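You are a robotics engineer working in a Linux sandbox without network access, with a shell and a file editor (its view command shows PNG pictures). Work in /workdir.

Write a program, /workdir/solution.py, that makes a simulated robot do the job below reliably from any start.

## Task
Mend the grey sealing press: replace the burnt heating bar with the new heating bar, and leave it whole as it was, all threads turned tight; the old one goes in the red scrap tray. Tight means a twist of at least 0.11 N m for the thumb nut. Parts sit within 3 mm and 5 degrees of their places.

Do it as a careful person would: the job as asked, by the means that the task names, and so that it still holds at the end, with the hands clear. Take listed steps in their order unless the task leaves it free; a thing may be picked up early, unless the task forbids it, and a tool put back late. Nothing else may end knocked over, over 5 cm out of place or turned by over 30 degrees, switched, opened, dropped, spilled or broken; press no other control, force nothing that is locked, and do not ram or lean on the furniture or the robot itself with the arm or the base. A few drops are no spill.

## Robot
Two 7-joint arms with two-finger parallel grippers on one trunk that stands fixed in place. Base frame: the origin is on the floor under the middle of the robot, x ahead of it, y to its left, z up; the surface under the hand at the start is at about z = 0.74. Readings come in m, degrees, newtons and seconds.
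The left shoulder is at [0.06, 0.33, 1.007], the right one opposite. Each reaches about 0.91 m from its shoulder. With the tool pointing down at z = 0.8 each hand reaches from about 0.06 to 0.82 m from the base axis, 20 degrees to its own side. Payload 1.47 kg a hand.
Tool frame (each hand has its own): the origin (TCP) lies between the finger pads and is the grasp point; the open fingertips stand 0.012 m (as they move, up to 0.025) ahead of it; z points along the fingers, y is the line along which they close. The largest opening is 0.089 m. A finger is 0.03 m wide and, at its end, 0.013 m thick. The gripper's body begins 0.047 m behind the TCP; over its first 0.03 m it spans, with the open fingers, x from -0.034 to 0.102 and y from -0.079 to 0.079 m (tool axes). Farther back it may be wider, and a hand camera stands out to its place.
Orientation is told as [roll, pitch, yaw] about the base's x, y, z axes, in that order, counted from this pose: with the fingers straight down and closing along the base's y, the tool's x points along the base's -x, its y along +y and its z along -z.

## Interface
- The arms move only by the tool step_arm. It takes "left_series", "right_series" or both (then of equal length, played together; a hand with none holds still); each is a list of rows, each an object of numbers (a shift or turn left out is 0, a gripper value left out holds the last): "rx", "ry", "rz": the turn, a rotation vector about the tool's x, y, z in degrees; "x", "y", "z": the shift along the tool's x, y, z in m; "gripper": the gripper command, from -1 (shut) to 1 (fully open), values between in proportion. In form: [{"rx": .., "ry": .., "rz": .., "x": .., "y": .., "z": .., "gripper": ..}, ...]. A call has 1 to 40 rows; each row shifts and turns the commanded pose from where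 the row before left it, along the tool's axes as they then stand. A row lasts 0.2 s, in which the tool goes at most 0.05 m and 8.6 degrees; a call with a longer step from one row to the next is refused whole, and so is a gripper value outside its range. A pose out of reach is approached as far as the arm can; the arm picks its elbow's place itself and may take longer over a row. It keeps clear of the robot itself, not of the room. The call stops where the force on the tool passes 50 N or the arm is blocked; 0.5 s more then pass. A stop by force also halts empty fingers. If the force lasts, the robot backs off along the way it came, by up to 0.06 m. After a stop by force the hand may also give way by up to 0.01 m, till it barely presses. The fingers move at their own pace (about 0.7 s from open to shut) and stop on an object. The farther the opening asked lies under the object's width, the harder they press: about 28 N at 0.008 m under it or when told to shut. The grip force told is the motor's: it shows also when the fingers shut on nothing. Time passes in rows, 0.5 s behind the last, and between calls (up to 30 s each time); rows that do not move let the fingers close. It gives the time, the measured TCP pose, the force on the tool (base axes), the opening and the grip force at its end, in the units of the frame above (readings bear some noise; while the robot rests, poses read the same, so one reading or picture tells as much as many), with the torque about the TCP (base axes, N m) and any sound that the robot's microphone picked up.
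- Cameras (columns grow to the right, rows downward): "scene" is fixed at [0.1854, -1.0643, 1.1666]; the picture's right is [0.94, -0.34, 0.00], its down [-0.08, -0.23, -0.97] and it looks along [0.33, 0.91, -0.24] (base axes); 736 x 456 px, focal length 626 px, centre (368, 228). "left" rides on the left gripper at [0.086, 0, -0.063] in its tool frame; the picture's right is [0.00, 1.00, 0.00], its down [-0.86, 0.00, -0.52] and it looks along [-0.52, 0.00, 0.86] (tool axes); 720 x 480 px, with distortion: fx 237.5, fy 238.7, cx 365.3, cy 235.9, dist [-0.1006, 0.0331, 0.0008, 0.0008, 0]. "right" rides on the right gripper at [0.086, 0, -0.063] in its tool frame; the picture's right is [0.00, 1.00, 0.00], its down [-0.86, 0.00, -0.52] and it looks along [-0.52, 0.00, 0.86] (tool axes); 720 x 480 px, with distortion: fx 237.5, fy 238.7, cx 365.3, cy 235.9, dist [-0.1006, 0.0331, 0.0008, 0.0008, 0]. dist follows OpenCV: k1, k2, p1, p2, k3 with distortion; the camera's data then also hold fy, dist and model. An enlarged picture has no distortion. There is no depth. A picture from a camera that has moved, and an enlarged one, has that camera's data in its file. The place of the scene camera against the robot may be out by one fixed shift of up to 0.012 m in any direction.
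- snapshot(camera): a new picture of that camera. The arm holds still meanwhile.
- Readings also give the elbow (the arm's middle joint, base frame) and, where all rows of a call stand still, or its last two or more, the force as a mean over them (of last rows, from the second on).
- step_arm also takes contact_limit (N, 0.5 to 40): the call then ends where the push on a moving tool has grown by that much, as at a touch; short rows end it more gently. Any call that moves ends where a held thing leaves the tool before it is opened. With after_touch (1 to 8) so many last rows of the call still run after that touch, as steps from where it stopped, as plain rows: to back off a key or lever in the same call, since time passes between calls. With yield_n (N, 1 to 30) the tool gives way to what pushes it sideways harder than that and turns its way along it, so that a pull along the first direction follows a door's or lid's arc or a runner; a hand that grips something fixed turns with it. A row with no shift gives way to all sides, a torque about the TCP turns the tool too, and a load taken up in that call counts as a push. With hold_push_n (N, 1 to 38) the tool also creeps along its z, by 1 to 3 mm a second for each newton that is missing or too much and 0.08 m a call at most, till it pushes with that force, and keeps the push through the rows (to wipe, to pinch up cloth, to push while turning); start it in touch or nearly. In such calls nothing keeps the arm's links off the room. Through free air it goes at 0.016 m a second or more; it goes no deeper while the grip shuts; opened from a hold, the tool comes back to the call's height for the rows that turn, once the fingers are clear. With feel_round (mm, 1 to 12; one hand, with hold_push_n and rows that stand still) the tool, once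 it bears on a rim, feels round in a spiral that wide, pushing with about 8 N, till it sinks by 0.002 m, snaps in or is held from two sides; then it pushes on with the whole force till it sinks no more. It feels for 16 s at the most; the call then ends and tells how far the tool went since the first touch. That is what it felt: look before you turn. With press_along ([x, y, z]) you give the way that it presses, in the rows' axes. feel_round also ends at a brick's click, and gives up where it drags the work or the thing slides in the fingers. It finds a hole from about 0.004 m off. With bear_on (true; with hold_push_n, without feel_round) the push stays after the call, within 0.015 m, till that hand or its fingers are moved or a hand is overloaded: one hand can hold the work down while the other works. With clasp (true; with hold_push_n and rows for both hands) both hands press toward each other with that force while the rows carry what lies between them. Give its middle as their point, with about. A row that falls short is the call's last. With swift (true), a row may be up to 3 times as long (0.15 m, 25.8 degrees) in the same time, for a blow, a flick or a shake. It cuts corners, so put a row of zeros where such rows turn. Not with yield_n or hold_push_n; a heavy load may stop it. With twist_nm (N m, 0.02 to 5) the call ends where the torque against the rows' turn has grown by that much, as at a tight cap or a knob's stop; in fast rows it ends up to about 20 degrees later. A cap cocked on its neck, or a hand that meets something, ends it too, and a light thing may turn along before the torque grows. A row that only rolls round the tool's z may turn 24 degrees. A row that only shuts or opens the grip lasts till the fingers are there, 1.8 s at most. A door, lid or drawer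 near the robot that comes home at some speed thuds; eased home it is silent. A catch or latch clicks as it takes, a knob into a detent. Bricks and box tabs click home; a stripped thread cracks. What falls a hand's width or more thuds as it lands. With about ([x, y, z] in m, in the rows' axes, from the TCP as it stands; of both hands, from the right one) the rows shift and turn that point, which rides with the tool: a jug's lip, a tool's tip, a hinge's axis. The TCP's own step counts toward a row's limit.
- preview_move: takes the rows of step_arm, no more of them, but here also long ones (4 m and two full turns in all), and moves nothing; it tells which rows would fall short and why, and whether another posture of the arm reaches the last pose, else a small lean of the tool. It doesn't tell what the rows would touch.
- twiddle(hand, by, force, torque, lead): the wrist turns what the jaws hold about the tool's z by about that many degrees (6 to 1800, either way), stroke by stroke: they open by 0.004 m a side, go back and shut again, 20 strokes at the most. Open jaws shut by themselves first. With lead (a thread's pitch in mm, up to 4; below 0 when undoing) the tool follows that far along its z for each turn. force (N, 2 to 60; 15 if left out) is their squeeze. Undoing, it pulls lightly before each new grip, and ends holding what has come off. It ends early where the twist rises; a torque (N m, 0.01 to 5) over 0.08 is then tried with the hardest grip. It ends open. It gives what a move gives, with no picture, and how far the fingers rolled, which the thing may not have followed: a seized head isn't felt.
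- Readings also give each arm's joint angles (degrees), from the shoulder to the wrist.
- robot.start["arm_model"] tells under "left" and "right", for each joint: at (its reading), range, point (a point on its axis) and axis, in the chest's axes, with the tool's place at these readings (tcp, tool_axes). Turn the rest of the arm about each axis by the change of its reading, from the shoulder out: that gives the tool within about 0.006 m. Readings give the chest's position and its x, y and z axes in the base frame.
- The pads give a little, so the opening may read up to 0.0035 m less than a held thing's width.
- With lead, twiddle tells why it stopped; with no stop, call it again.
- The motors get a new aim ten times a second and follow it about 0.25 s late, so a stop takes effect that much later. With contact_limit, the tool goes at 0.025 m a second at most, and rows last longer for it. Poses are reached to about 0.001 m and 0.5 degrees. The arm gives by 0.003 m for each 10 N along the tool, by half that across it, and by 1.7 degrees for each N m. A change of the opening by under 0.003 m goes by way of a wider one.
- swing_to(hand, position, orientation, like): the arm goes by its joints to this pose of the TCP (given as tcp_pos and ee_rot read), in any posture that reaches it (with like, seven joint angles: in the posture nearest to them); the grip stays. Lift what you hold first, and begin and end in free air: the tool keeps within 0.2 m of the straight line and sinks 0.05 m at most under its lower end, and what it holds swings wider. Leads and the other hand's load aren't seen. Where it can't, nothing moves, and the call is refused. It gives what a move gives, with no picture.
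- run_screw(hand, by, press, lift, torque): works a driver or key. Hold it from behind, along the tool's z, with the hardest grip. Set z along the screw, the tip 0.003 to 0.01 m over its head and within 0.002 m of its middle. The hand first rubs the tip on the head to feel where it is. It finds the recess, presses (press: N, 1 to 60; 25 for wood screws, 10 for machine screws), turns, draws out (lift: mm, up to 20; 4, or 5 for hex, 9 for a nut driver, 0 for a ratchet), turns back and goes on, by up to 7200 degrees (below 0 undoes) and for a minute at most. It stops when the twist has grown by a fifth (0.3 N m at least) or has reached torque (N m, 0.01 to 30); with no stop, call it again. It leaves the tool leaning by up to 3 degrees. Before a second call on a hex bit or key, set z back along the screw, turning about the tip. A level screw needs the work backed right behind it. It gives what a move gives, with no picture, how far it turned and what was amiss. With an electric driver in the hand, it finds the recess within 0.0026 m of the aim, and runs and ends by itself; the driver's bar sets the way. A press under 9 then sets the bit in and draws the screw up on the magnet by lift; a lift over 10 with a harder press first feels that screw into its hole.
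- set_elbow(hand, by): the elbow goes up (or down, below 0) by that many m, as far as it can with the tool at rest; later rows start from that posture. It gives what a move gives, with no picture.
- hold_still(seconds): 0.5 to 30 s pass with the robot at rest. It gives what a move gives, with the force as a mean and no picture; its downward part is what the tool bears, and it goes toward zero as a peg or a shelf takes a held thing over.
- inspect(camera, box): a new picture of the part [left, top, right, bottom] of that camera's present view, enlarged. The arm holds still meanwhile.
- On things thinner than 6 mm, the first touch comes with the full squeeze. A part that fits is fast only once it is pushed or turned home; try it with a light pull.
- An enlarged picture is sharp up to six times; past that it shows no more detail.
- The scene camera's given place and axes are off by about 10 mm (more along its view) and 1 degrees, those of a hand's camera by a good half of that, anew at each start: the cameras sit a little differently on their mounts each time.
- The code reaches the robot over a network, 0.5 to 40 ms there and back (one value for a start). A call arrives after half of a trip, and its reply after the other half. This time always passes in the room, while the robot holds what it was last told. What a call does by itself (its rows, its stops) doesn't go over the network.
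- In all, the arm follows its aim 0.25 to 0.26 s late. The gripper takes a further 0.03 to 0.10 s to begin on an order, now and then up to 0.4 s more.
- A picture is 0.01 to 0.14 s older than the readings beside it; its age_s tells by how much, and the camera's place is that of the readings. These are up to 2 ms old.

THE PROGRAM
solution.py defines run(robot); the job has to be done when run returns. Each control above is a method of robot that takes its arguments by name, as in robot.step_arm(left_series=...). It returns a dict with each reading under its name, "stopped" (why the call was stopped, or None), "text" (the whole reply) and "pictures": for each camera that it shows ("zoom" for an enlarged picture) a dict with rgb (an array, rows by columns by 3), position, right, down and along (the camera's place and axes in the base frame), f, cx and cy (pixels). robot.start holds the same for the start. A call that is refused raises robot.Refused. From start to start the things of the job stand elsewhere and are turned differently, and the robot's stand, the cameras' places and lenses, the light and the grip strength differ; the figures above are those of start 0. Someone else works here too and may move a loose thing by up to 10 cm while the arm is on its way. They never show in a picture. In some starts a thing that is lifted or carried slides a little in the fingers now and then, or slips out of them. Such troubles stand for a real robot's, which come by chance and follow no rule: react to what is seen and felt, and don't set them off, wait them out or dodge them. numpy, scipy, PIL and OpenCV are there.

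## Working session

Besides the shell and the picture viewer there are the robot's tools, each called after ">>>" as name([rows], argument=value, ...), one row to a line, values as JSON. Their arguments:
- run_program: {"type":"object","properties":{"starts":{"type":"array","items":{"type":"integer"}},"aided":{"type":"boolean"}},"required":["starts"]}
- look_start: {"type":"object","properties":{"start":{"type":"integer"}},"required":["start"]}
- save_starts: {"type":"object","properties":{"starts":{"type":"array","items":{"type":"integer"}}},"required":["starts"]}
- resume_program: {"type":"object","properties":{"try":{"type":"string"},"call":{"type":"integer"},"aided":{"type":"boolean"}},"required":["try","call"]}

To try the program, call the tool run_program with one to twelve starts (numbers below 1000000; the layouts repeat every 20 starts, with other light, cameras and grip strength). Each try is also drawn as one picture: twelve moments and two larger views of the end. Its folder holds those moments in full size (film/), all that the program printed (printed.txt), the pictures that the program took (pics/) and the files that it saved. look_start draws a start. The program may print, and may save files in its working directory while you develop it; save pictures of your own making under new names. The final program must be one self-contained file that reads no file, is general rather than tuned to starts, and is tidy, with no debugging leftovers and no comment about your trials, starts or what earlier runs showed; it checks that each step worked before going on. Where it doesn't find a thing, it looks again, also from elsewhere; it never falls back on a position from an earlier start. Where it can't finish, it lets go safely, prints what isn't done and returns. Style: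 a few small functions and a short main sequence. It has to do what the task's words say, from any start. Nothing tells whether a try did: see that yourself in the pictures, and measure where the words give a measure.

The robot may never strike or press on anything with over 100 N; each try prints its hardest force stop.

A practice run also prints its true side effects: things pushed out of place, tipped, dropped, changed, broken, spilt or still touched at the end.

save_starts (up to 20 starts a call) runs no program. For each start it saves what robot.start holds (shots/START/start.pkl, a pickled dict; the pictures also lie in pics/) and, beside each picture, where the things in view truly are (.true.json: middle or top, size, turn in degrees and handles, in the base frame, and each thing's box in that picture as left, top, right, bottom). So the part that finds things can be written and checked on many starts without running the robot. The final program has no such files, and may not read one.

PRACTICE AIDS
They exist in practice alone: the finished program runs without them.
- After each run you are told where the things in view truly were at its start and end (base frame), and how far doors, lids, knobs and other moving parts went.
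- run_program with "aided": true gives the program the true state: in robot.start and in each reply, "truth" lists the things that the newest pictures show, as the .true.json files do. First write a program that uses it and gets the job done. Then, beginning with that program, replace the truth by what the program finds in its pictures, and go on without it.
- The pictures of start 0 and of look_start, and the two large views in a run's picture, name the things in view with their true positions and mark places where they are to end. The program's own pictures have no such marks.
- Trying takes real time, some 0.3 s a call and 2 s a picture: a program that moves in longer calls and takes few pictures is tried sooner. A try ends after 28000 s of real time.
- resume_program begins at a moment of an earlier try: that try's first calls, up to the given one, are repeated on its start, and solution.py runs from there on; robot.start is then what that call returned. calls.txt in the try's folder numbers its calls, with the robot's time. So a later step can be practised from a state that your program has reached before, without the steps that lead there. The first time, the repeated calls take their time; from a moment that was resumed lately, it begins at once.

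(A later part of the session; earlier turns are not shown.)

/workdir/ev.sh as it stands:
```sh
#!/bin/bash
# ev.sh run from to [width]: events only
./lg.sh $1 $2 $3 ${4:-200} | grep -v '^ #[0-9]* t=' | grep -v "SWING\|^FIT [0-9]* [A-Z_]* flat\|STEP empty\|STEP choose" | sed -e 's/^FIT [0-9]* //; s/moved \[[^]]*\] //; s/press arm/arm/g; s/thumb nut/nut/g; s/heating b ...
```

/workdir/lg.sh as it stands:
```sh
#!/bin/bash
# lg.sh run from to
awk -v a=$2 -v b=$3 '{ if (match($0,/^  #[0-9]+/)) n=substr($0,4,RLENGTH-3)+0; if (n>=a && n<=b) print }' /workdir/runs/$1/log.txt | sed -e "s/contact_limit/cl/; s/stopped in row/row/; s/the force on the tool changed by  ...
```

>>> run_program(starts=[420,423,426,428,431,434,435,439,430,432,438,425], aided=true)

```text
start 420: the program ran to its end; ended at 1179 s after 793 calls; force stops 0; side effects: none; picture: runs/040_start420/film.png
truly, at the start (base frame, m): grey press body middle [0.619, 0.068, 0.789], turned -82.0 degrees; new heating bar middle [0.484, 0.02, 0.756], turned -79.0 degrees; cloth cover middle [0.626, 0.049, 0.798], turned -82.0 degrees; press arm middle [0.624, 0.064, 0.827], turned -82.0 degrees; thumb nut middle [0.609, 0.164, 0.803], turned -82.0 degrees; thumb nut middle [0.643, -0.066, 0.803], turned -82.0 degrees; scrap tray top [0.567, -0.23, 0.744], turned 178.0 degrees; yellow sample cone middle [0.437, 0.315, 0.806], turned -90.0 degrees; blue sample cone middle [0.513, 0.315, 0.806], turned -90.0 degrees; red sample cone middle [0.589, 0.315, 0.806], turned -90.0 degrees; cone carrier middle [0.551, 0.315, 0.782], turned -90.0 degrees; red scrap tray middle [0.567, -0.23, 0.751], turned 178.0 degrees; green sample cone middle [0.665, 0.315, 0.806], turned -90.0 degrees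; card rest middle [0.484, 0.02, 0.746], turned -79.0 degrees; toothpick pot middle [0.426, 0.47, 0.769], turned -90.0 degrees
truly, at the end (base frame, m): grey press body middle [0.619, 0.068, 0.789], turned -82.0 degrees; new heating bar middle [0.626, 0.049, 0.796], turned -82.0 degrees; cloth cover middle [0.626, 0.048, 0.798], turned 98.0 degrees; press arm middle [0.623, 0.064, 0.827], turned -81.0 degrees; thumb nut middle [0.609, 0.164, 0.803], turned -59.0 degrees; thumb nut middle [0.643, -0.066, 0.803], turned -49.0 degrees; burnt heating bar middle [0.567, -0.229, 0.748], turned -2.0 degrees; scrap tray top [0.567, -0.23, 0.744], turned 178.0 degrees; yellow sample cone middle [0.437, 0.315, 0.806], turned -90.0 degrees; toothpick pot middle [0.426, 0.47, 0.769], turned -90.0 degrees; blue sample cone middle [0.513, 0.315, 0.806], turned -90.0 degrees; green t-shirt middle [0.406, -0.585, 0.762]; red sample cone middle [0.589, 0.315, 0.806], turned -90.0 degrees; cone carrier middle [0.551, 0.315, 0.782], turned -90.0 degrees; stand plinth middle [0.587, 0.53, 0.752], turned -90.0 degrees; green sample cone middle [0.665, 0.315, 0.806], turned -90.0 degrees
[#790] The press is mended, and the burnt bar is in the scrap tray.

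start 423: the program ran to its end; ended at 1119 s after 787 calls; force stops 0; side effects: none; picture: runs/040_start423/film.png
truly, at the start (base frame, m): grey press body middle [0.615, -0.041, 0.789], turned -88.0 degrees; new heating bar middle [0.474, 0.069, 0.756], turned -62.0 degrees; cloth cover middle [0.619, -0.061, 0.798], turned -88.0 degrees; press arm middle [0.619, -0.046, 0.827], turned -88.0 degrees; thumb nut middle [0.616, 0.055, 0.803], turned -88.0 degrees; thumb nut middle [0.623, -0.177, 0.803], turned -88.0 degrees; scrap tray top [0.442, -0.162, 0.744], turned -59.0 degrees; red scrap tray middle [0.442, -0.162, 0.751], turned -59.0 degrees; yellow sample cone middle [0.387, 0.315, 0.806], turned -90.0 degrees; blue sample cone middle [0.463, 0.315, 0.806], turned -90.0 degrees; red sample cone middle [0.539, 0.315, 0.806], turned -90.0 degrees; card rest middle [0.474, 0.069, 0.746], turned -62.0 degrees; cone carrier middle [0.501, 0.315, 0.782], turned -90.0 degrees; green sample cone middle [0.615, 0.315, 0.806], turned -90.0 degrees
truly, at the end (base frame, m): grey press body middle [0.614, -0.041, 0.789], turned -88.0 degrees; new heating bar middle [0.618, -0.06, 0.796], turned -89.0 degrees; cloth cover middle [0.618, -0.06, 0.798], turned -88.0 degrees; press arm middle [0.618, -0.045, 0.827], turned -88.0 degrees; thumb nut middle [0.615, 0.055, 0.803], turned -138.0 degrees; thumb nut middle [0.621, -0.177, 0.803], turned -108.0 degrees; burnt heating bar middle [0.443, -0.161, 0.748], turned -60.0 degrees; scrap tray top [0.442, -0.162, 0.744], turned -59.0 degrees; yellow sample cone middle [0.387, 0.315, 0.806], turned -90.0 degrees; blue sample cone middle [0.463, 0.315, 0.806], turned -90.0 degrees;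 toothpick pot middle [0.376, 0.47, 0.769], turned -90.0 degrees; red sample cone middle [0.539, 0.315, 0.806], turned -90.0 degrees; green t-shirt middle [0.356, -0.585, 0.762]; cone carrier middle [0.501, 0.315, 0.782], turned -90.0 degrees; stand plinth middle [0.537, 0.53, 0.752], turned -90.0 degrees; green sample cone middle [0.615, 0.315, 0.806], turned -90.0 degrees
[#783] The press is mended, and the burnt bar is in the scrap tray.

start 426: the program ran to its end; ended at 1120 s after 789 calls; force stops 0; side effects: none; picture: runs/040_start426/film.png
truly, at the start (base frame, m): grey press body middle [0.608, 0.064, 0.789], turned -93.0 degrees; new heating bar middle [0.493, 0.186, 0.756], turned -89.0 degrees; cloth cover middle [0.611, 0.044, 0.798], turned -93.0 degrees; press arm middle [0.612, 0.059, 0.827], turned -93.0 degrees; thumb nut middle [0.617, 0.16, 0.803], turned -93.0 degrees; thumb nut middle [0.606, -0.072, 0.803], turned -93.0 degrees; scrap tray top [0.486, -0.091, 0.744], turned -88.0 degrees; red scrap tray middle [0.486, -0.091, 0.751], turned -88.0 degrees; card rest middle [0.493, 0.186, 0.746], turned -89.0 degrees; yellow sample cone middle [0.487, 0.415, 0.806], turned -90.0 degrees; blue sample cone middle [0.563, 0.415, 0.806], turned -90.0 degrees; green t-shirt middle [0.456, -0.485, 0.762]
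truly, at the end (base frame, m): grey press body middle [0.606, 0.064, 0.789], turned -93.0 degrees; new heating bar middle [0.609, 0.044, 0.796], turned -92.0 degrees; cloth cover middle [0.609, 0.044, 0.798], turned -93.0 degrees; press arm middle [0.61, 0.059, 0.827], turned -92.0 degrees; thumb nut middle [0.614, 0.16, 0.803], turned -29.0 degrees; thumb nut middle [0.604, -0.072, 0.803], turned -68.0 degrees; burnt heating bar middle [0.487, -0.092, 0.748], turned -88.0 degrees; scrap tray top [0.486, -0.091, 0.744], turned -88.0 degrees; yellow sample cone middle [0.487, 0.415, 0.806], turned -90.0 degrees; blue sample cone middle [0.563, 0.415, 0.806], turned -90.0 degrees; green t-shirt middle [0.456, -0.485, 0.762]; toothpick pot middle [0.476, 0.57, 0.769], turned -90.0 degrees; red sample cone middle [0.639, 0.415, 0.806], turned -90.0 degrees; cone carrier middle [0.601, 0.415, 0.782], turned -90.0 degrees; card rest middle [0.494, 0.186, 0.746], turned -89.0 degrees; red checked tea towel middle [0.693, -0.467, 0.759]
[#786] The press is mended, and the burnt bar is in the scrap tray.

start 428: the program ran to its end; ended at 1168 s after 825 calls; force stops 0; side effects: none; picture: runs/040_start428/film.png
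truly, at the start (base frame, m): grey press body middle [0.594, 0.074, 0.789], turned -75.0 degrees; new heating bar middle [0.433, 0.285, 0.756], turned -112.0 degrees; cloth cover middle [0.603, 0.056, 0.798], turned -75.0 degrees; press arm middle [0.599, 0.071, 0.827], turned -75.0 degrees; thumb nut middle [0.573, 0.168, 0.803], turned -75.0 degrees; thumb nut middle [0.633, -0.056, 0.803], turned -75.0 degrees; scrap tray top [0.432, 0.001, 0.744], turned -98.0 degrees; yellow sample cone middle [0.437, 0.465, 0.806], turned -90.0 degrees; blue sample cone middle [0.513, 0.465, 0.806], turned -90.0 degrees; card rest middle [0.433, 0.285, 0.746], turned -112.0 degrees; red scrap tray middle [0.432, 0.001, 0.751], turned -98.0 degrees; red sample cone middle [0.589, 0.465, 0.806], turned -90.0 degrees; cone carrier middle [0.551, 0.465, 0.782], turned -90.0 degrees; green sample cone middle [0.665, 0.465, 0.806], turned -90.0 degrees; green t-shirt middle [0.406, -0.435, 0.762]; red checked tea towel middle [0.643, -0.417, 0.759]
truly, at the end (base frame, m): grey press body middle [0.594, 0.074, 0.789], turned -75.0 degrees; new heating bar middle [0.603, 0.056, 0.796], turned -75.0 degrees; cloth cover middle [0.603, 0.055, 0.798], turned -75.0 degrees; press arm middle [0.6, 0.071, 0.827], turned -75.0 degrees; thumb nut middle [0.573, 0.168, 0.803], turned -44.0 degrees; thumb nut middle [0.633, -0.056, 0.803], turned -93.0 degrees; burnt heating bar middle [0.433, 0.0, 0.748], turned -98.0 degrees; scrap tray top [0.432, 0.001, 0.744], turned -98.0 degrees; yellow sample cone middle [0.437, 0.465, 0.806], turned -90.0 degrees; blue sample cone middle [0.513, 0.465, 0.806], turned -90.0 degrees; green t-shirt middle [0.406, -0.435, 0.762]; red sample cone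 middle [0.589, 0.465, 0.806], turned -90.0 degrees; cone carrier middle [0.551, 0.465, 0.782], turned -90.0 degrees; toothpick pot middle [0.426, 0.62, 0.769], turned -90.0 degrees; card rest middle [0.434, 0.285, 0.746], turned -112.0 degrees; green sample cone middle [0.665, 0.465, 0.806], turned -90.0 degrees
[#154] the thumb nut slipped out of the right hand; trying again
[#822] The press is mended, and the burnt bar is in the scrap tray.

start 431: the program ran to its end; ended at 1152 s after 781 calls; force stops 0; side effects: none; picture: runs/040_start431/film.png
truly, at the start (base frame, m): grey press body middle [0.576, -0.085, 0.789], turned -74.0 degrees; new heating bar middle [0.4, 0.204, 0.756], turned -69.0 degrees; cloth cover middle [0.586, -0.103, 0.798], turned -74.0 degrees; press arm middle [0.581, -0.089, 0.827], turned -74.0 degrees; thumb nut middle [0.553, 0.008, 0.803], turned -74.0 degrees; thumb nut middle [0.618, -0.214, 0.803], turned -74.0 degrees; scrap tray top [0.388, -0.113, 0.744], turned -96.0 degrees; card rest middle [0.4, 0.204, 0.746], turned -69.0 degrees; blue sample cone middle [0.463, 0.365, 0.806], turned -90.0 degrees; red scrap tray middle [0.388, -0.113, 0.751], turned -96.0 degrees; yellow sample cone middle [0.387, 0.365, 0.806], turned -90.0 degrees; red sample cone middle [0.539, 0.365, 0.806], turned -90.0 degrees; cone carrier middle [0.501, 0.365, 0.782], turned -90.0 degrees; green sample cone middle [0.615, 0.365, 0.806], turned -90.0 degrees; leaflet middle [0.791, -0.029, 0.873], turned -89.0 degrees; green t-shirt middle [0.356, -0.535, 0.762]
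truly, at the end (base frame, m): grey press body middle [0.576, -0.086, 0.789], turned -74.0 degrees; new heating bar middle [0.585, -0.103, 0.796], turned -74.0 degrees; cloth cover middle [0.585, -0.104, 0.798], turned -74.0 degrees; press arm middle [0.582, -0.09, 0.827], turned -74.0 degrees; thumb nut middle [0.553, 0.008, 0.803], turned -2.0 degrees; thumb nut middle [0.618, -0.215, 0.803], turned -53.0 degrees; burnt heating bar middle [0.387, -0.113, 0.748], turned -97.0 degrees; scrap tray top [0.388, -0.113, 0.744], turned -96.0 degrees; yellow sample cone middle [0.387, 0.365, 0.806], turned -90.0 degrees; blue sample cone middle [0.463, 0.365, 0.806], turned -90.0 degrees; toothpick pot middle [0.376, 0.52, 0.769], turned -90.0 degrees; red sample cone middle [0.539, 0.365, 0.806], turned -90.0 degrees; green t-shirt middle [0.356, -0.535, 0.762]; cone carrier middle [0.501, 0.365, 0.782], turned -90.0 degrees; green sample cone middle [0.615, 0.365, 0.806], turned -90.0 degrees; stand plinth middle [0.537, 0.58, 0.752], turned -90.0 degrees
[#778] The press is mended, and the burnt bar is in the scrap tray.

start 434: the program ran to its end; ended at 1147 s after 780 calls; force stops 0; side effects: none; picture: runs/040_start434/film.png
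truly, at the start (base frame, m): grey press body middle [0.576, -0.116, 0.789], turned -85.0 degrees; new heating bar middle [0.524, 0.164, 0.756], turned -113.0 degrees; cloth cover middle [0.582, -0.136, 0.798], turned -85.0 degrees; press arm middle [0.581, -0.121, 0.827], turned -85.0 degrees; thumb nut middle [0.571, -0.02, 0.803], turned -85.0 degrees; thumb nut middle [0.593, -0.251, 0.803], turned -85.0 degrees; scrap tray top [0.415, -0.141, 0.744], turned -90.0 degrees; yellow sample cone middle [0.437, 0.315, 0.806], turned -90.0 degrees; blue sample cone middle [0.513, 0.315, 0.806], turned -90.0 degrees; card rest middle [0.524, 0.164, 0.746], turned -113.0 degrees; red sample cone middle [0.589, 0.315, 0.806], turned -90.0 degrees; cone carrier middle [0.551, 0.315, 0.782], turned -90.0 degrees; green sample cone middle [0.665, 0.315, 0.806], turned -90.0 degrees; red scrap tray middle [0.415, -0.141, 0.751], turned -90.0 degrees; green t-shirt middle [0.406, -0.585, 0.762]; red checked tea towel middle [0.643, -0.567, 0.759]
truly, at the end (base frame, m): grey press body middle [0.576, -0.116, 0.789], turned -84.0 degrees; new heating bar middle [0.582, -0.135, 0.796], turned -84.0 degrees; cloth cover middle [0.582, -0.135, 0.798], turned -84.0 degrees; press arm middle [0.581, -0.121, 0.827], turned -84.0 degrees; thumb nut middle [0.571, -0.02, 0.803], turned -59.0 degrees; thumb nut middle [0.593, -0.251, 0.803], turned -63.0 degrees; burnt heating bar middle [0.415, -0.142, 0.748], turned -90.0 degrees; scrap tray top [0.415, -0.141, 0.744], turned -90.0 degrees; yellow sample cone middle [0.437, 0.315, 0.806], turned -90.0 degrees; toothpick pot middle [0.426, 0.47, 0.769], turned -90.0 degrees; blue sample cone middle [0.513, 0.315, 0.806],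 turned -90.0 degrees; green t-shirt middle [0.406, -0.585, 0.762]; red sample cone middle [0.589, 0.315, 0.806], turned -90.0 degrees; cone carrier middle [0.551, 0.315, 0.782], turned -90.0 degrees; stand plinth middle [0.587, 0.53, 0.752], turned -90.0 degrees; green sample cone middle [0.665, 0.315, 0.806], turned -90.0 degrees
[#777] The press is mended, and the burnt bar is in the scrap tray.

start 435: the program ran to its end; ended at 1202 s after 839 calls; force stops 0; side effects: none; picture: runs/040_start435/film.png
truly, at the start (base frame, m): grey press body middle [0.535, 0.07, 0.789], turned -98.0 degrees; new heating bar middle [0.358, 0.16, 0.756], turned -80.0 degrees; cloth cover middle [0.536, 0.05, 0.798], turned -98.0 degrees; press arm middle [0.538, 0.064, 0.827], turned -98.0 degrees; thumb nut middle [0.553, 0.164, 0.803], turned -98.0 degrees; thumb nut middle [0.52, -0.065, 0.803], turned -98.0 degrees; scrap tray top [0.385, -0.085, 0.744], turned -87.0 degrees; yellow sample cone middle [0.387, 0.365, 0.806], turned -90.0 degrees; blue sample cone middle [0.463, 0.365, 0.806], turned -90.0 degrees; red sample cone middle [0.539, 0.365, 0.806], turned -90.0 degrees; card rest middle [0.358, 0.16, 0.746], turned -80.0 degrees; cone carrier middle [0.501, 0.365, 0.782], turned -90.0 degrees; green sample cone middle [0.615, 0.365, 0.806], turned -90.0 degrees; red scrap tray middle [0.385, -0.085, 0.751], turned -87.0 degrees; toothpick pot middle [0.376, 0.52, 0.769], turned -90.0 degrees
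truly, at the end (base frame, m): grey press body middle [0.534, 0.069, 0.789], turned -98.0 degrees; new heating bar middle [0.535, 0.048, 0.796], turned -97.0 degrees; cloth cover middle [0.535, 0.048, 0.798], turned -97.0 degrees; press arm middle [0.536, 0.064, 0.827], turned -98.0 degrees; thumb nut middle [0.55, 0.163, 0.803], turned 93.0 degrees; thumb nut middle [0.52, -0.067, 0.803], turned -78.0 degrees; burnt heating bar middle [0.385, -0.085, 0.748], turned -87.0 degrees; scrap tray top [0.385, -0.085, 0.744], turned -87.0 degrees; yellow sample cone middle [0.387, 0.365, 0.806], turned -90.0 degrees; blue sample cone middle [0.463, 0.365, 0.806], turned -90.0 degrees; toothpick pot middle [0.376, 0.52, 0.769], turned -90.0 degrees; red sample cone middle [0.539, 0.365, 0.806], turned -90.0 degrees; green t-shirt middle [0.356, -0.535, 0.762]; cone carrier middle [0.501, 0.365, 0.782], turned -90.0 degrees; green sample cone middle [0.615, 0.365, 0.806], turned -90.0 degrees; stand plinth middle [0.537, 0.58, 0.752], turned -90.0 degrees
[#635] the thumb nut slipped out of the left hand; trying again
[#835] The press is mended, and the burnt bar is in the scrap tray.

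start 439: the program ran to its end; ended at 1058 s after 769 calls; force stops 0; side effects: none; picture: runs/040_start439/film.png
truly, at the start (base frame, m): grey press body middle [0.591, 0.019, 0.789], turned -74.0 degrees; new heating bar middle [0.407, 0.139, 0.756], turned -62.0 degrees; cloth cover middle [0.601, 0.001, 0.798], turned -74.0 degrees; press arm middle [0.597, 0.016, 0.827], turned -74.0 degrees; thumb nut middle [0.568, 0.113, 0.803], turned -74.0 degrees; thumb nut middle [0.633, -0.11, 0.803], turned -74.0 degrees; scrap tray top [0.404, -0.126, 0.744], turned -103.0 degrees; red scrap tray middle [0.404, -0.126, 0.751], turned -103.0 degrees; blue sample cone middle [0.463, 0.365, 0.806], turned -90.0 degrees; yellow sample cone middle [0.387, 0.365, 0.806], turned -90.0 degrees; card rest middle [0.407, 0.139, 0.746], turned -62.0 degrees; red sample cone middle [0.539, 0.365, 0.806], turned -90.0 degrees; cone carrier middle [0.501, 0.365, 0.782], turned -90.0 degrees; green sample cone middle [0.615, 0.365, 0.806], turned -90.0 degrees; leaflet middle [0.798, -0.026, 0.873], turned -88.0 degrees
truly, at the end (base frame, m): grey press body middle [0.592, 0.019, 0.789], turned -75.0 degrees; new heating bar middle [0.601, 0.001, 0.796], turned -75.0 degrees; cloth cover middle [0.601, 0.001, 0.798], turned -75.0 degrees; press arm middle [0.597, 0.015, 0.827], turned -74.0 degrees; thumb nut middle [0.57, 0.112, 0.803], turned 128.0 degrees; thumb nut middle [0.632, -0.111, 0.803], turned -81.0 degrees; burnt heating bar middle [0.404, -0.126, 0.748], turned -104.0 degrees; scrap tray top [0.404, -0.126, 0.744], turned -103.0 degrees; yellow sample cone middle [0.387, 0.365, 0.806], turned -90.0 degrees; blue sample cone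 middle [0.463, 0.365, 0.806], turned -90.0 degrees; toothpick pot middle [0.376, 0.52, 0.769], turned -90.0 degrees; red sample cone middle [0.539, 0.365, 0.806], turned -90.0 degrees; green t-shirt middle [0.356, -0.535, 0.762]; cone carrier middle [0.501, 0.365, 0.782], turned -90.0 degrees; green sample cone middle [0.615, 0.365, 0.806], turned -90.0 degrees; stand plinth middle [0.537, 0.58, 0.752], turned -90.0 degrees
[#765] The press is mended, and the burnt bar is in the scrap tray.

start 430: the program ran to its end; ended at 1130 s after 792 calls; force stops 0; side effects: none; picture: runs/040_start430/film.png
truly, at the start (base frame, m): grey press body middle [0.541, -0.009, 0.789], turned -88.0 degrees; new heating bar middle [0.378, 0.194, 0.756], turned -103.0 degrees; cloth cover middle [0.545, -0.029, 0.798], turned -88.0 degrees; press arm middle [0.545, -0.014, 0.827], turned -88.0 degrees; thumb nut middle [0.542, 0.087, 0.803], turned -88.0 degrees; thumb nut middle [0.548, -0.145, 0.803], turned -88.0 degrees; scrap tray top [0.399, -0.106, 0.744], turned -82.0 degrees; yellow sample cone middle [0.387, 0.365, 0.806], turned -90.0 degrees; blue sample cone middle [0.463, 0.365, 0.806], turned -90.0 degrees; red sample cone middle [0.539, 0.365, 0.806], turned -90.0 degrees; card rest middle [0.378, 0.194, 0.746], turned -103.0 degrees; red scrap tray middle [0.399, -0.106, 0.751], turned -82.0 degrees; cone carrier middle [0.501, 0.365, 0.782], turned -90.0 degrees; green sample cone middle [0.615, 0.365, 0.806], turned -90.0 degrees; green t-shirt middle [0.356, -0.535, 0.762]; red checked tea towel middle [0.593, -0.517, 0.759]
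truly, at the end (base frame, m): grey press body middle [0.537, -0.009, 0.789], turned -90.0 degrees; new heating bar middle [0.541, -0.029, 0.796], turned -90.0 degrees; cloth cover middle [0.541, -0.03, 0.798], turned -89.0 degrees; press arm middle [0.541, -0.014, 0.827], turned -90.0 degrees; thumb nut middle [0.54, 0.087, 0.803], turned -58.0 degrees; thumb nut middle [0.541, -0.145, 0.803], turned -111.0 degrees; burnt heating bar middle [0.399, -0.107, 0.748], turned -82.0 degrees; scrap tray top [0.399, -0.106, 0.744], turned -82.0 degrees; yellow sample cone middle [0.387, 0.365, 0.806], turned -90.0 degrees; blue sample cone middle [0.463, 0.365, 0.806], turned -90.0 degrees; toothpick pot middle [0.376, 0.52, 0.769], turned -90.0 degrees; red sample cone middle [0.539, 0.365, 0.806], turned -90.0 degrees; green t-shirt middle [0.356, -0.535, 0.762]; cone carrier middle [0.501, 0.365, 0.782], turned -90.0 degrees; green sample cone middle [0.615, 0.365, 0.806], turned -90.0 degrees; stand plinth middle [0.537, 0.58, 0.752], turned -90.0 degrees
[#789] The press is mended, and the burnt bar is in the scrap tray.

start 432: the program ran to its end; ended at 851 s after 631 calls; force stops 0; side effects: none; picture: runs/040_start432/film.png
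truly, at the start (base frame, m): grey press body middle [0.586, 0.072, 0.789], turned -107.0 degrees; new heating bar middle [0.399, -0.007, 0.756], turned -92.0 degrees; cloth cover middle [0.584, 0.051, 0.798], turned -107.0 degrees; press arm middle [0.588, 0.066, 0.827], turned -107.0 degrees; thumb nut middle [0.617, 0.162, 0.803], turned -107.0 degrees; thumb nut middle [0.551, -0.06, 0.803], turned -107.0 degrees; scrap tray top [0.58, -0.211, 0.744], turned 172.0 degrees; yellow sample cone middle [0.437, 0.315, 0.806], turned -90.0 degrees; card rest middle [0.399, -0.007, 0.746], turned -92.0 degrees; blue sample cone middle [0.513, 0.315, 0.806], turned -90.0 degrees; red sample cone middle [0.589, 0.315, 0.806], turned -90.0 degrees; red scrap tray middle [0.58, -0.211, 0.751], turned 172.0 degrees; cone carrier middle [0.551, 0.315, 0.782], turned -90.0 degrees; green sample cone middle [0.665, 0.315, 0.806], turned -90.0 degrees
truly, at the end (base frame, m): grey press body middle [0.589, 0.071, 0.789], turned -108.0 degrees; new heating bar middle [0.399, -0.007, 0.756], turned -92.0 degrees; cloth cover middle [0.587, 0.051, 0.798], turned -108.0 degrees; press arm middle [0.569, -0.413, 0.762], turned 0.0 degrees; thumb nut middle [0.576, 0.259, 0.748], turned -68.0 degrees; thumb nut middle [0.473, -0.1, 0.748], turned -40.0 degrees; scrap tray top [0.58, -0.211, 0.744], turned 172.0 degrees; yellow sample cone middle [0.437, 0.315, 0.806], turned -90.0 degrees; toothpick pot middle [0.426, 0.47, 0.769], turned -90.0 degrees; blue sample cone middle [0.513, 0.315, 0.806], turned -90.0 degrees; green t-shirt middle [0.406, -0.585, 0.762]; red sample cone middle [0.589, 0.315, 0.806], turned -90.0 degrees; cone carrier middle [0.551, 0.315, 0.782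], turned -90.0 degrees; stand plinth middle [0.587, 0.53, 0.752], turned -90.0 degrees; green sample cone middle [0.665, 0.315, 0.806], turned -90.0 degrees; red checked tea towel middle [0.643, -0.567, 0.759]
[#253] the thumb nut slipped out of the left hand; trying again
[#325] the left hand fell short: stopped in row 10 (left hand): the force on the tool changed by as much as was asked; the commanded pose now lies on the row's line, as far along as the tool got; trying again
[#372] the left hand fell short: stopped in row 10 (left hand): the force on the tool changed by as much as was asked; the commanded pose now lies on the row's line, as far along as the tool got; trying again
[#419] the left hand fell short: stopped in row 11 (left hand): the force on the tool changed by as much as was asked; the commanded pose now lies on the row's line, as far along as the tool got; trying again
[#466] the left hand fell short: stopped in row 11 (left hand): the force on the tool changed by as much as was asked; the commanded pose now lies on the row's line, as far along as the tool got; trying again
[#522] the left hand fell short: stopped in row 10 (left hand): the force on the tool changed by as much as was asked; the commanded pose now lies on the row's line, as far along as the tool got; trying again
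[#569] the left hand fell short: stopped in row 11 (left hand): the force on the tool changed by as much as was asked; the commanded pose now lies on the row's line, as far along as the tool got; trying again
[#625] The press is not mended: the left hand fell short: stopped in row 11 (left hand): the force on the tool changed by as much as was asked; the commanded pose now lies on the row's line, as far along as the tool got.

start 438: the program ran to its end; ended at 1203 s after 851 calls; force stops 0; side effects: none; picture: runs/040_start438/film.png
truly, at the start (base frame, m): grey press body middle [0.572, -0.008, 0.789], turned -109.0 degrees; new heating bar middle [0.392, 0.204, 0.756], turned -67.0 degrees; cloth cover middle [0.569, -0.028, 0.798], turned -109.0 degrees; press arm middle [0.574, -0.014, 0.827], turned -109.0 degrees; thumb nut middle [0.606, 0.082, 0.803], turned -109.0 degrees; thumb nut middle [0.532, -0.138, 0.803], turned -109.0 degrees; scrap tray top [0.38, -0.093, 0.744], turned -89.0 degrees; blue sample cone middle [0.463, 0.365, 0.806], turned -90.0 degrees; red sample cone middle [0.539, 0.365, 0.806], turned -90.0 degrees; yellow sample cone middle [0.387, 0.365, 0.806], turned -90.0 degrees; green sample cone middle [0.615, 0.365, 0.806], turned -90.0 degrees; card rest middle [0.392, 0.204, 0.746], turned -67.0 degrees; cone carrier middle [0.501, 0.365, 0.782], turned -90.0 degrees; red scrap tray middle [0.38, -0.093, 0.751], turned -89.0 degrees; toothpick pot middle [0.376, 0.52, 0.769], turned -90.0 degrees; leaflet middle [0.794, 0.023, 0.873], turned -91.0 degrees
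truly, at the end (base frame, m): grey press body middle [0.571, -0.008, 0.789], turned -108.0 degrees; new heating bar middle [0.569, -0.029, 0.796], turned -108.0 degrees; cloth cover middle [0.569, -0.029, 0.798], turned -108.0 degrees; press arm middle [0.573, -0.014, 0.827], turned -108.0 degrees; thumb nut middle [0.606, 0.081, 0.803], turned -91.0 degrees; thumb nut middle [0.532, -0.139, 0.803], turned -157.0 degrees; burnt heating bar middle [0.38, -0.093, 0.748], turned -89.0 degrees; scrap tray top [0.38, -0.093, 0.744], turned -89.0 degrees; yellow sample cone middle [0.387, 0.365, 0.806], turned -90.0 degrees; blue sample cone middle [0.463, 0.365, 0.806], turned -90.0 degrees; toothpick pot middle [0.376, 0.52, 0.769], turned -90.0 degrees; red sample cone middle [0.539, 0.365, 0.806], turned -90.0 degrees; green t-shirt middle [0.356, -0.535, 0.762]; cone carrier middle [0.501, 0.365, 0.782], turned -90.0 degrees; green sample cone middle [0.615, 0.365, 0.806], turned -90.0 degrees; stand plinth middle [0.537, 0.58, 0.752], turned -90.0 degrees
[#440] the cloth cover has shifted in the fingers; trying again
[#848] The press is mended, and the burnt bar is in the scrap tray.

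start 425: the program ran to its end; ended at 1319 s after 922 calls; force stops 0; side effects: none; picture: runs/040_start425/film.png
truly, at the start (base frame, m): grey press body middle [0.61, 0.11, 0.789], turned -75.0 degrees; new heating bar middle [0.449, 0.296, 0.756], turned -111.0 degrees; cloth cover middle [0.619, 0.091, 0.798], turned -75.0 degrees; press arm middle [0.615, 0.106, 0.827], turned -75.0 degrees; thumb nut middle [0.589, 0.203, 0.803], turned -75.0 degrees; thumb nut middle [0.65, -0.021, 0.803], turned -75.0 degrees; scrap tray top [0.436, -0.017, 0.744], turned -101.0 degrees; red scrap tray middle [0.436, -0.017, 0.751], turned -101.0 degrees; yellow sample cone middle [0.437, 0.465, 0.806], turned -90.0 degrees; card rest middle [0.449, 0.296, 0.746], turned -111.0 degrees; blue sample cone middle [0.513, 0.465, 0.806], turned -90.0 degrees; leaflet middle [0.818, 0.111, 0.873], turned -92.0 degrees; red sample cone middle [0.589, 0.465, 0.806], turned -90.0 degrees; cone carrier middle [0.551, 0.465, 0.782], turned -90.0 degrees; red checked tea towel middle [0.643, -0.417, 0.759]; green sample cone middle [0.665, 0.465, 0.806], turned -90.0 degrees
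truly, at the end (base frame, m): grey press body middle [0.611, 0.109, 0.789], turned -75.0 degrees; new heating bar middle [0.62, 0.091, 0.796], turned -75.0 degrees; cloth cover middle [0.62, 0.09, 0.798], turned -75.0 degrees; press arm middle [0.615, 0.106, 0.827], turned -75.0 degrees; thumb nut middle [0.589, 0.203, 0.803], turned -52.0 degrees; thumb nut middle [0.65, -0.021, 0.803], turned 60.0 degrees; burnt heating bar middle [0.437, -0.017, 0.748], turned -101.0 degrees; scrap tray top [0.436, -0.017, 0.744], turned -101.0 degrees; yellow sample cone middle [0.437, 0.465, 0.806], turned -90.0 degrees; blue sample cone middle [0.513, 0.465, 0.806], turned -90.0 degrees; green t-shirt middle [0.406, -0.435, 0.762]; red sample cone middle [0.589, 0.465, 0.806], turned -90.0 degrees; cone carrier middle [0.551, 0.465, 0.782], turned -90.0 degrees; toothpick pot middle [0.426, 0.62, 0.769], turned -90.0 degrees; card rest middle [0.45, 0.296, 0.746], turned -111.0 degrees; red checked tea towel middle [0.643, -0.417, 0.759]
[#146] the thumb nut slipped out of the right hand; trying again
[#919] The press is mended, and the burnt bar is in the scrap tray.
```

```bash
cd /workdir; ./ev.sh 040_start432 0 330 200 | grep -v "loose" | head -70; ./lg.sh 040_start432 246 256 220;  ./lg.sh 040_start432 318 330 220
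```

```text
SEARCH arm [10, 11] 0.75 None [584 50 804] 72
SEARCH new bar [10, 11] 0.49 None [400 -6 752] 87
SEARCH scrap tray [10, 11] 0.83 None [580 -210 740] 171
PARK [470. 100. 740.] [90.]
PARK [584. -414. 740.] [180.]
STEP move #18 t=9.6 ['arm [584. 50. 804.] [72.]']
STEP pick #26 t=31.3 ['right', 'arm [583.8 51.2 804.] [73.5]', '[583.8 51.2 838.] [73.5]']
STEP put #34 t=42.1 ['right', '[584. -414. 740.] [180.]']
PARK [470. 100. 740.] [90.]
PARK [472. -102. 740.] [60.]
PARK [522. 146. 740.] [-5.]
STEP move #64 t=85.5 ['nut [551. -59.6 795.] [73.4]']
STEP pick #71 t=97.8 ['right', 'nut [551. -60. 795.] [73.4]', '[549.3 -65.8 826.5] [-106.6]']
STEP put #153 t=225.2 ['right', '[472. -102. 740.] [60.]']
STEP move #167 t=248.4 ['nut [617.3 162.8 795.] [73.4]']
STEP pick #174 t=256.7 ['left', 'nut [617.3 162.4 795.] [73.4]', '[619. 168.2 826.5] [73.4]']
STEP put #252 t=378.2 ['left', '[522. 146. 740.] [-5.]']
PRINT the nut slipped out of the left hand; trying again
STEP move #257 t=384.7 ['nut [521.6 148.1 811.2] [-0.1 0. 144.5]']
SEARCH nut [32, 33] 0.75 None [576 252 740] 0 | 0.44 None [656 234 795] 0 | 0.44 None [610 234 800] 0
SEARCH nut [32, 33] 0.45 None [538 240 740] 0 | 0.44 None [656 234 795] 0 | 0.44 None [610 234 800] 0
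SEARCH nut [32, 33] 0.68 180 [578 258 740] 0 | 0.62 180 [574 256 752] 0 | 0.56 90 [568 250 752] 0
STEP peer #282 t=413.4 ['left', 'nut [521.6 148.1 811.2] [-0.1 0. 144.5]', '[578. 258. 740.] [140.]']
HOME NUT/180 0.86 [575.9 258.6 740.4] [0. 23.3 87.9] [38, 39, 40]
HOME NUT/180 0.86 [575.9 258.6 740.4] [0. -23.4 -92.1] [38, 39, 40]
HOME NUT/90 0.88 [576.6 260.6 740.2] [0. -12.1 62.2] [38, 39, 40]
HOME NUT/90 0.88 [576.8 260.8 740.3] [0. -14.1 59.8] [38, 39, 40]
PEER [576.8 260.8 740.] [59.8] 90 [([0.576, 0.259, 0.748], -68.0, 180), ([0.473, -0.1, 0.748], -40.0, 0)]
STEP rake #297 t=427.8 ['nut lie 90 [576.8 260.8 740.] [59.8]']
STEP peer #307 t=447.0 ['left', 'nut lie 90 [572.9 259. 740.] [59.8]', '[572.9 259. 740.] [59.8]']
HOME NUT/180 0.86 [576.2 258.6 741.2] [0. 21.5 89.9] [43, 44, 45]
HOME NUT/180 0.87 [576.4 263.6 746.5] [0. 37.5 -90.6] [43, 44, 45]
HOME NUT/90 0.88 [577.3 261.9 740.9] [-0. -20. 61.3] [43, 44, 45]
HOME NUT/90 0.88 [576. 259.9 740.1] [0. -6. 115.9] [43, 44, 45]
PEER [577.3 261.9 740.] [61.3] 90 [([0.576, 0.259, 0.748], -68.0, 180), ([0.473, -0.1, 0.748], -40.0, 0)]
STEP pick #322 t=459.1 ['left', 'nut lie 90 [577.3 261.9 740.] [61.3]', '[582.5 244.2 766.3] [0. -20. 106.3]']
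PRINT the left hand fell short: row 10 (left hand): force
STEP move #329 t=471.0 ['nut lie 90 [577.3 261.9 740.] [61.3]']
STEP peer #329 t=471.0 ['left', 'nut lie 90 [577.3 261.9 740.] [61.3]', '[577.3 261.9 740.] [61.3]']
 #246 t=368.5 l 1 p=[0.6161 0.1632 0.832] r=[-0.1 0. 139.7] F=[-1.7 1.9 3.1] Tz=0.03 w=0.0228 q=[14.3 29.6 2.8] 
 #247 t=369.5 l 1 g p=[0.6164 0.1629 0.8313] r=[-0.1 0. 139.7] F=[0.1 0.1 -0.9] Tz=0.0 w=0.0305 q=[14.3 29.8 2.8] 
 #248 t=371.4 l 7 p=[0.6162 0.1632 0.8305] r=[0.1 -0.2 9.2] F=[0.2 -0.2 0.7] Tz=0.01 w=0.0305 q=[-6.1 32.6 26.9] 
 #249 t=372.3 l 1 g p=[0.6167 0.1635 0.8307] r=[0.1 -0.3 9.3] F=[0.4 0. 0.1] Tz=0.01 w=0.0224 q=[-6.1 32.7 26.9] 
 #250 t=374.7 l 9 p=[0.6155 0.1638 0.8312] r=[0. -0.2 139.9] F=[-4. 1.7 1.1] Tz=0.01 w=0.0224 q=[13.2 29.7 4.] 
 #251 t=376.2 l 5 p=[0.6167 0.163 0.8354] r=[-0.1 0.1 139.5] F=[0. -0.7 -1.3] Tz=0.0 w=0.0224 q=[13.1 29.4 4.1] 
 #252 t=378.2 l 7 {'cl': 14} p=[0.6159 0.163 0.855] r=[-0.1 0.1 139.5] F=[0.6 -0.2 0.1] Tz=-0.01 w=0.0224 q=[13.1 27.6 4.3] 
STEP put #252 t=378.2 ['left', '[522. 146. 740.] [0. 0. -5.]']
 #253 t=380.4 l 8 p=[0.5209 0.1485 0.8426] r=[-0.1 0. 144.5] F=[-0.9 0. 0.4] Tz=-0.01 w=0.0 q=[16.3 14.3 5.4] 
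PRINT the thumb nut slipped out of the left hand; trying again
 #254 t=381.5 l 1 g p=[0.5211 0.1484 0.8428] r=[-0.1 0. 144.5] F=[0.2 0.3 -0.5] Tz=0.0 w=0.025 q=[16.3 14.3 5.4] 
 #255 t=382.8 l 4 p=[0.5213 0.1482 0.8991] r=[-0.1 0. 144.5] F=[0.5 -0.3 -0.2] Tz=-0.03 w=0.025 q=[16. 9.2 5.8] 
 #256 t=384.0 l 1 g p=[0.5216 0.148 0.8996] r=[-0.1 0.1 144.5] F=[-0.2 -0.4 -0.9] Tz=0.01 w=0.0889 q=[16. 9.2 5.8] 
 #320 t=458.1 l 2 p=[0.5878 0.3161 0.8983] r=[0.3 -0.3 81.2] F=[0.2 0.4 0.2] Tz=-0.01 w=0.0887 q=[4. 15.2 -2.5] 
FIT 53 NUT loose [575.6 259.4 736.8] [-0.1 0.8 61.3] moved [-3. 0.3 -3.2] agree [0.92] [([0.576, 0.259, 0.748], -68.0, 180), ([0.473, -0.1, 0.748], -40.0, 0)]
FIT 54 NUT loose [575.6 259.4 736.8] [-0.1 0.7 61.3] moved [-3. 0.3 -3.2] agree [0.92] [([0.576, 0.259, 0.748], -68.0, 180), ([0.473, -0.1, 0.748], -40.0, 0)]
FIT 55 NUT loose [575.6 259.4 736.8] [-0.1 0.7 61.3] moved [-3. 0.3 -3.2] agree [0.92] [([0.576, 0.259, 0.748], -68.0, 180), ([0.473, -0.1, 0.748], -40.0, 0)]
STEP pick #322 t=459.1 ['left', 'thumb nut lie 90 [577.3 261.9 740.] [0. 0. 61.3]', '[582.5 244.2 766.3] [0. -20. 106.3]']
 #323 t=460.9 l 4 p=[0.5822 0.2445 0.9018] r=[-0.3 -20.2 106.3] F=[-0.5 -0.7 -1.3] Tz=-0.01 w=0.0887 q=[20.1 22.8 -4.4] 
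 #324 t=462.1 l 1 g p=[0.5821 0.2447 0.9017] r=[-0.2 -20.2 106.2] F=[-0.1 0.6 0.2] Tz=-0.03 w=0.0373 q=[20.1 22.8 -4.4] 
 #325 t=466.5 l 11 {'cl': 10} p=[0.5839 0.2467 0.8181] r=[0. -19.8 106.5] F=[-0.6 1.6 1.1] Tz=0.03 w=0.0373 q=[21. 29.6 -6.5] STOP row 10 (left hand): force
PRINT the left hand fell short: row 10 (left hand): force
 #326 t=467.4 l 1 g p=[0.5834 0.2454 0.818] r=[0. -19.8 106.5] F=[-0.6 1. 0.2] Tz=0.02 w=0.049 q=[21.1 29.7 -6.5] 
 #327 t=469.1 l 6 p=[0.5821 0.245 0.8992] r=[0.1 -19.8 106.4] F=[0.3 -0.3 -0.8] Tz=-0.01 w=0.049 q=[21.2 23. -6.] 
 #328 t=470.3 l 1 g p=[0.582 0.2453 0.8999] r=[0.1 -19.8 106.4] F=[-0.6 -0.3 -0.4] Tz=-0.02 w=0.0889 q=[21.2 22.9 -6.] 
 #329 t=471.0 r 1 g p=[0.3613 -0.4507 1.061] r=[-0.1 -0.1 -59.9] F=[0.3 -0.1 -0.6] Tz=-0.03 w=0.0886 q=[-24.4 -30.2 2.] 
STEP move #329 t=471.0 ['thumb nut lie 90 [577.3 261.9 740.] [0. 0. 61.3]']
STEP peer #329 t=471.0 ['left', 'thumb nut lie 90 [577.3 261.9 740.] [0. 0. 61.3]', '[577.3 261.9 740.] [0. 0. 61.3]']
 #330 t=472.7 l 4 p=[0.5239 0.3255 0.9302] r=[0. 0. 81.] F=[-0.6 -0.1 -0.2] Tz=0.01 w=0.0889 q=[7.8 1.2 -7.2] 
```

View /workdir/runs/040_start432/film.png

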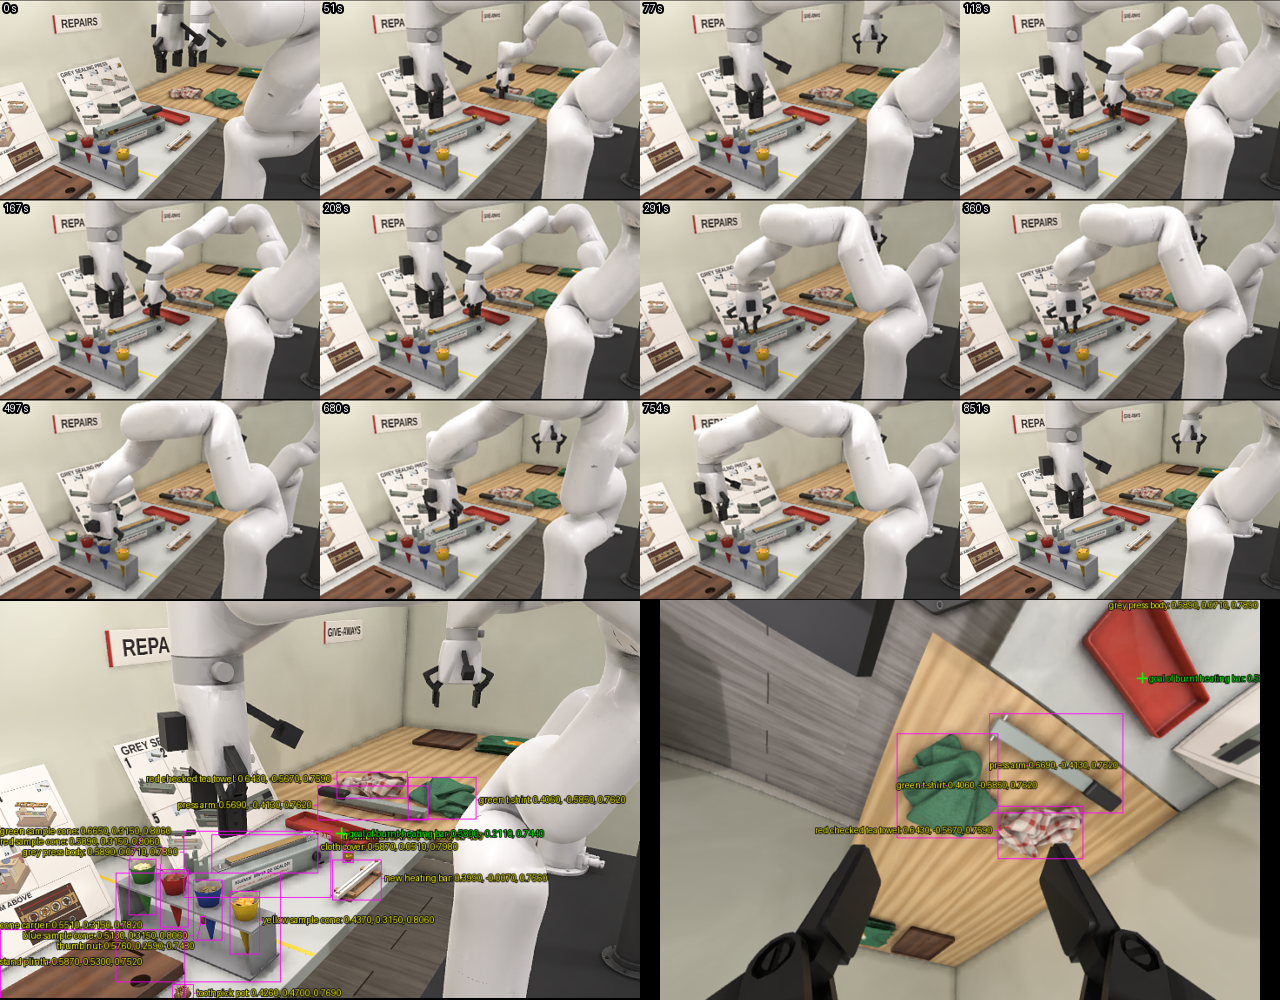

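```bash
cd /workdir; grep "STEP \(pick\|put\)\|PARK" runs/040_start420/log.txt | cut -c1-200 | sed 's/  */ /g'
```

```text
PARK [ 530. -122. 740.] [ 0. 0. 170.]
PARK [ 598. -412. 740.] [ 0. 0. 175.]
STEP pick #28 t=30.9 ['right', 'press arm [625.9 48.9 804. ] [ 0. 0. 98.4]', '[625.9 48.9 838. ] [ 0. 0. 98.4]']
STEP put #37 t=42.5 ['right', '[ 598. -412. 740.] [ 0. 0. 175.]']
PARK [ 530. -122. 740.] [ 0. 0. 170.]
PARK [556. -50. 740.] [ 0. 0. 180.]
PARK [478. 154. 740.] [ 0. 0. 90.]
STEP pick #76 t=111.3 ['right', 'thumb nut [642.9 -66.2 795. ] [ 0. 0. 98.4]', '[644.5 -77.1 826.5] [ -0. -0. -81.6]']
STEP put #156 t=238.3 ['right', '[556. -50. 740.] [ 0. 0. 180.]']
STEP pick #177 t=273.1 ['left', 'thumb nut [609.3 163.8 795. ] [-0. -0. 98.4]', '[604.9 173.9 826.5] [ -0. -0. 113.4]']
STEP put #255 t=396.4 ['left', '[478. 154. 740.] [ 0. 0. 90.]']
STEP pick #275 t=419.0 ['left', 'cloth cover [625.7 49.5 792. ] [-0. -0. 98.4]', '[625.7 49.5 819.5] [-0. -0. 98.4]']
STEP put #283 t=430.8 ['left', '[ 530. -122. 740.] [ 0. 0. 170.]']
STEP pick #315 t=469.4 ['right', 'burnt heating bar [625.8 48.8 792. ] [-0. -0. 98.4]', '[625.8 48.8 819. ] [ 0. 0. -81.6]']
STEP put #322 t=481.7 ['right', '[ 567.5 -229.6 744. ] [ 0. 0. 178.]']
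STEP pick #370 t=533.2 ['left', 'new heating bar [484.5 20.3 752. ] [ 0. -0. 101.3]', '[484.5 20.3 779. ] [ 0. -0. 101.3]']
STEP put #380 t=555.7 ['left', '[625.8 49.3 792. ] [-0. -0. 98.4]']
STEP pick #425 t=605.2 ['left', 'cloth cover [ 533.1 -123.8 740. ] [ 0. 0. 170.]', '[ 533.1 -123.8 767.5] [ -0. -0. -10.]']
STEP put #434 t=628.9 ['left', '[625.8 49.3 792. ] [-0. -0. 98.4]']
STEP pick #479 t=683.2 ['right', 'thumb nut [556.1 -48.6 740. ] [ -0. 0. -10.]', '[556.1 -48.6 771.5] [ 0. -0. -145.]']
STEP put #489 t=704.8 ['right', '[642.7 -65.5 800. ] [-0. -0. 98.4]']
STEP pick #625 t=910.5 ['left', 'thumb nut [478.9 155.4 740. ] [ -0. -0. 140.]', '[478.9 155.4 771.5] [-0. -0. 80.]']
STEP put #632 t=924.0 ['left', '[608.8 164. 800. ] [-0. -0. 98.4]']
STEP pick #761 t=1120.3 ['right', 'press arm [ 599.2 -411.6 740. ] [ -0. -0. 175.]', '[ 599.2 -411.6 774. ] [ -0. -0. 175.]']
STEP put #768 t=1133.4 ['right', '[625.8 48.8 804. ] [ 0. 0. 98.5]']
```

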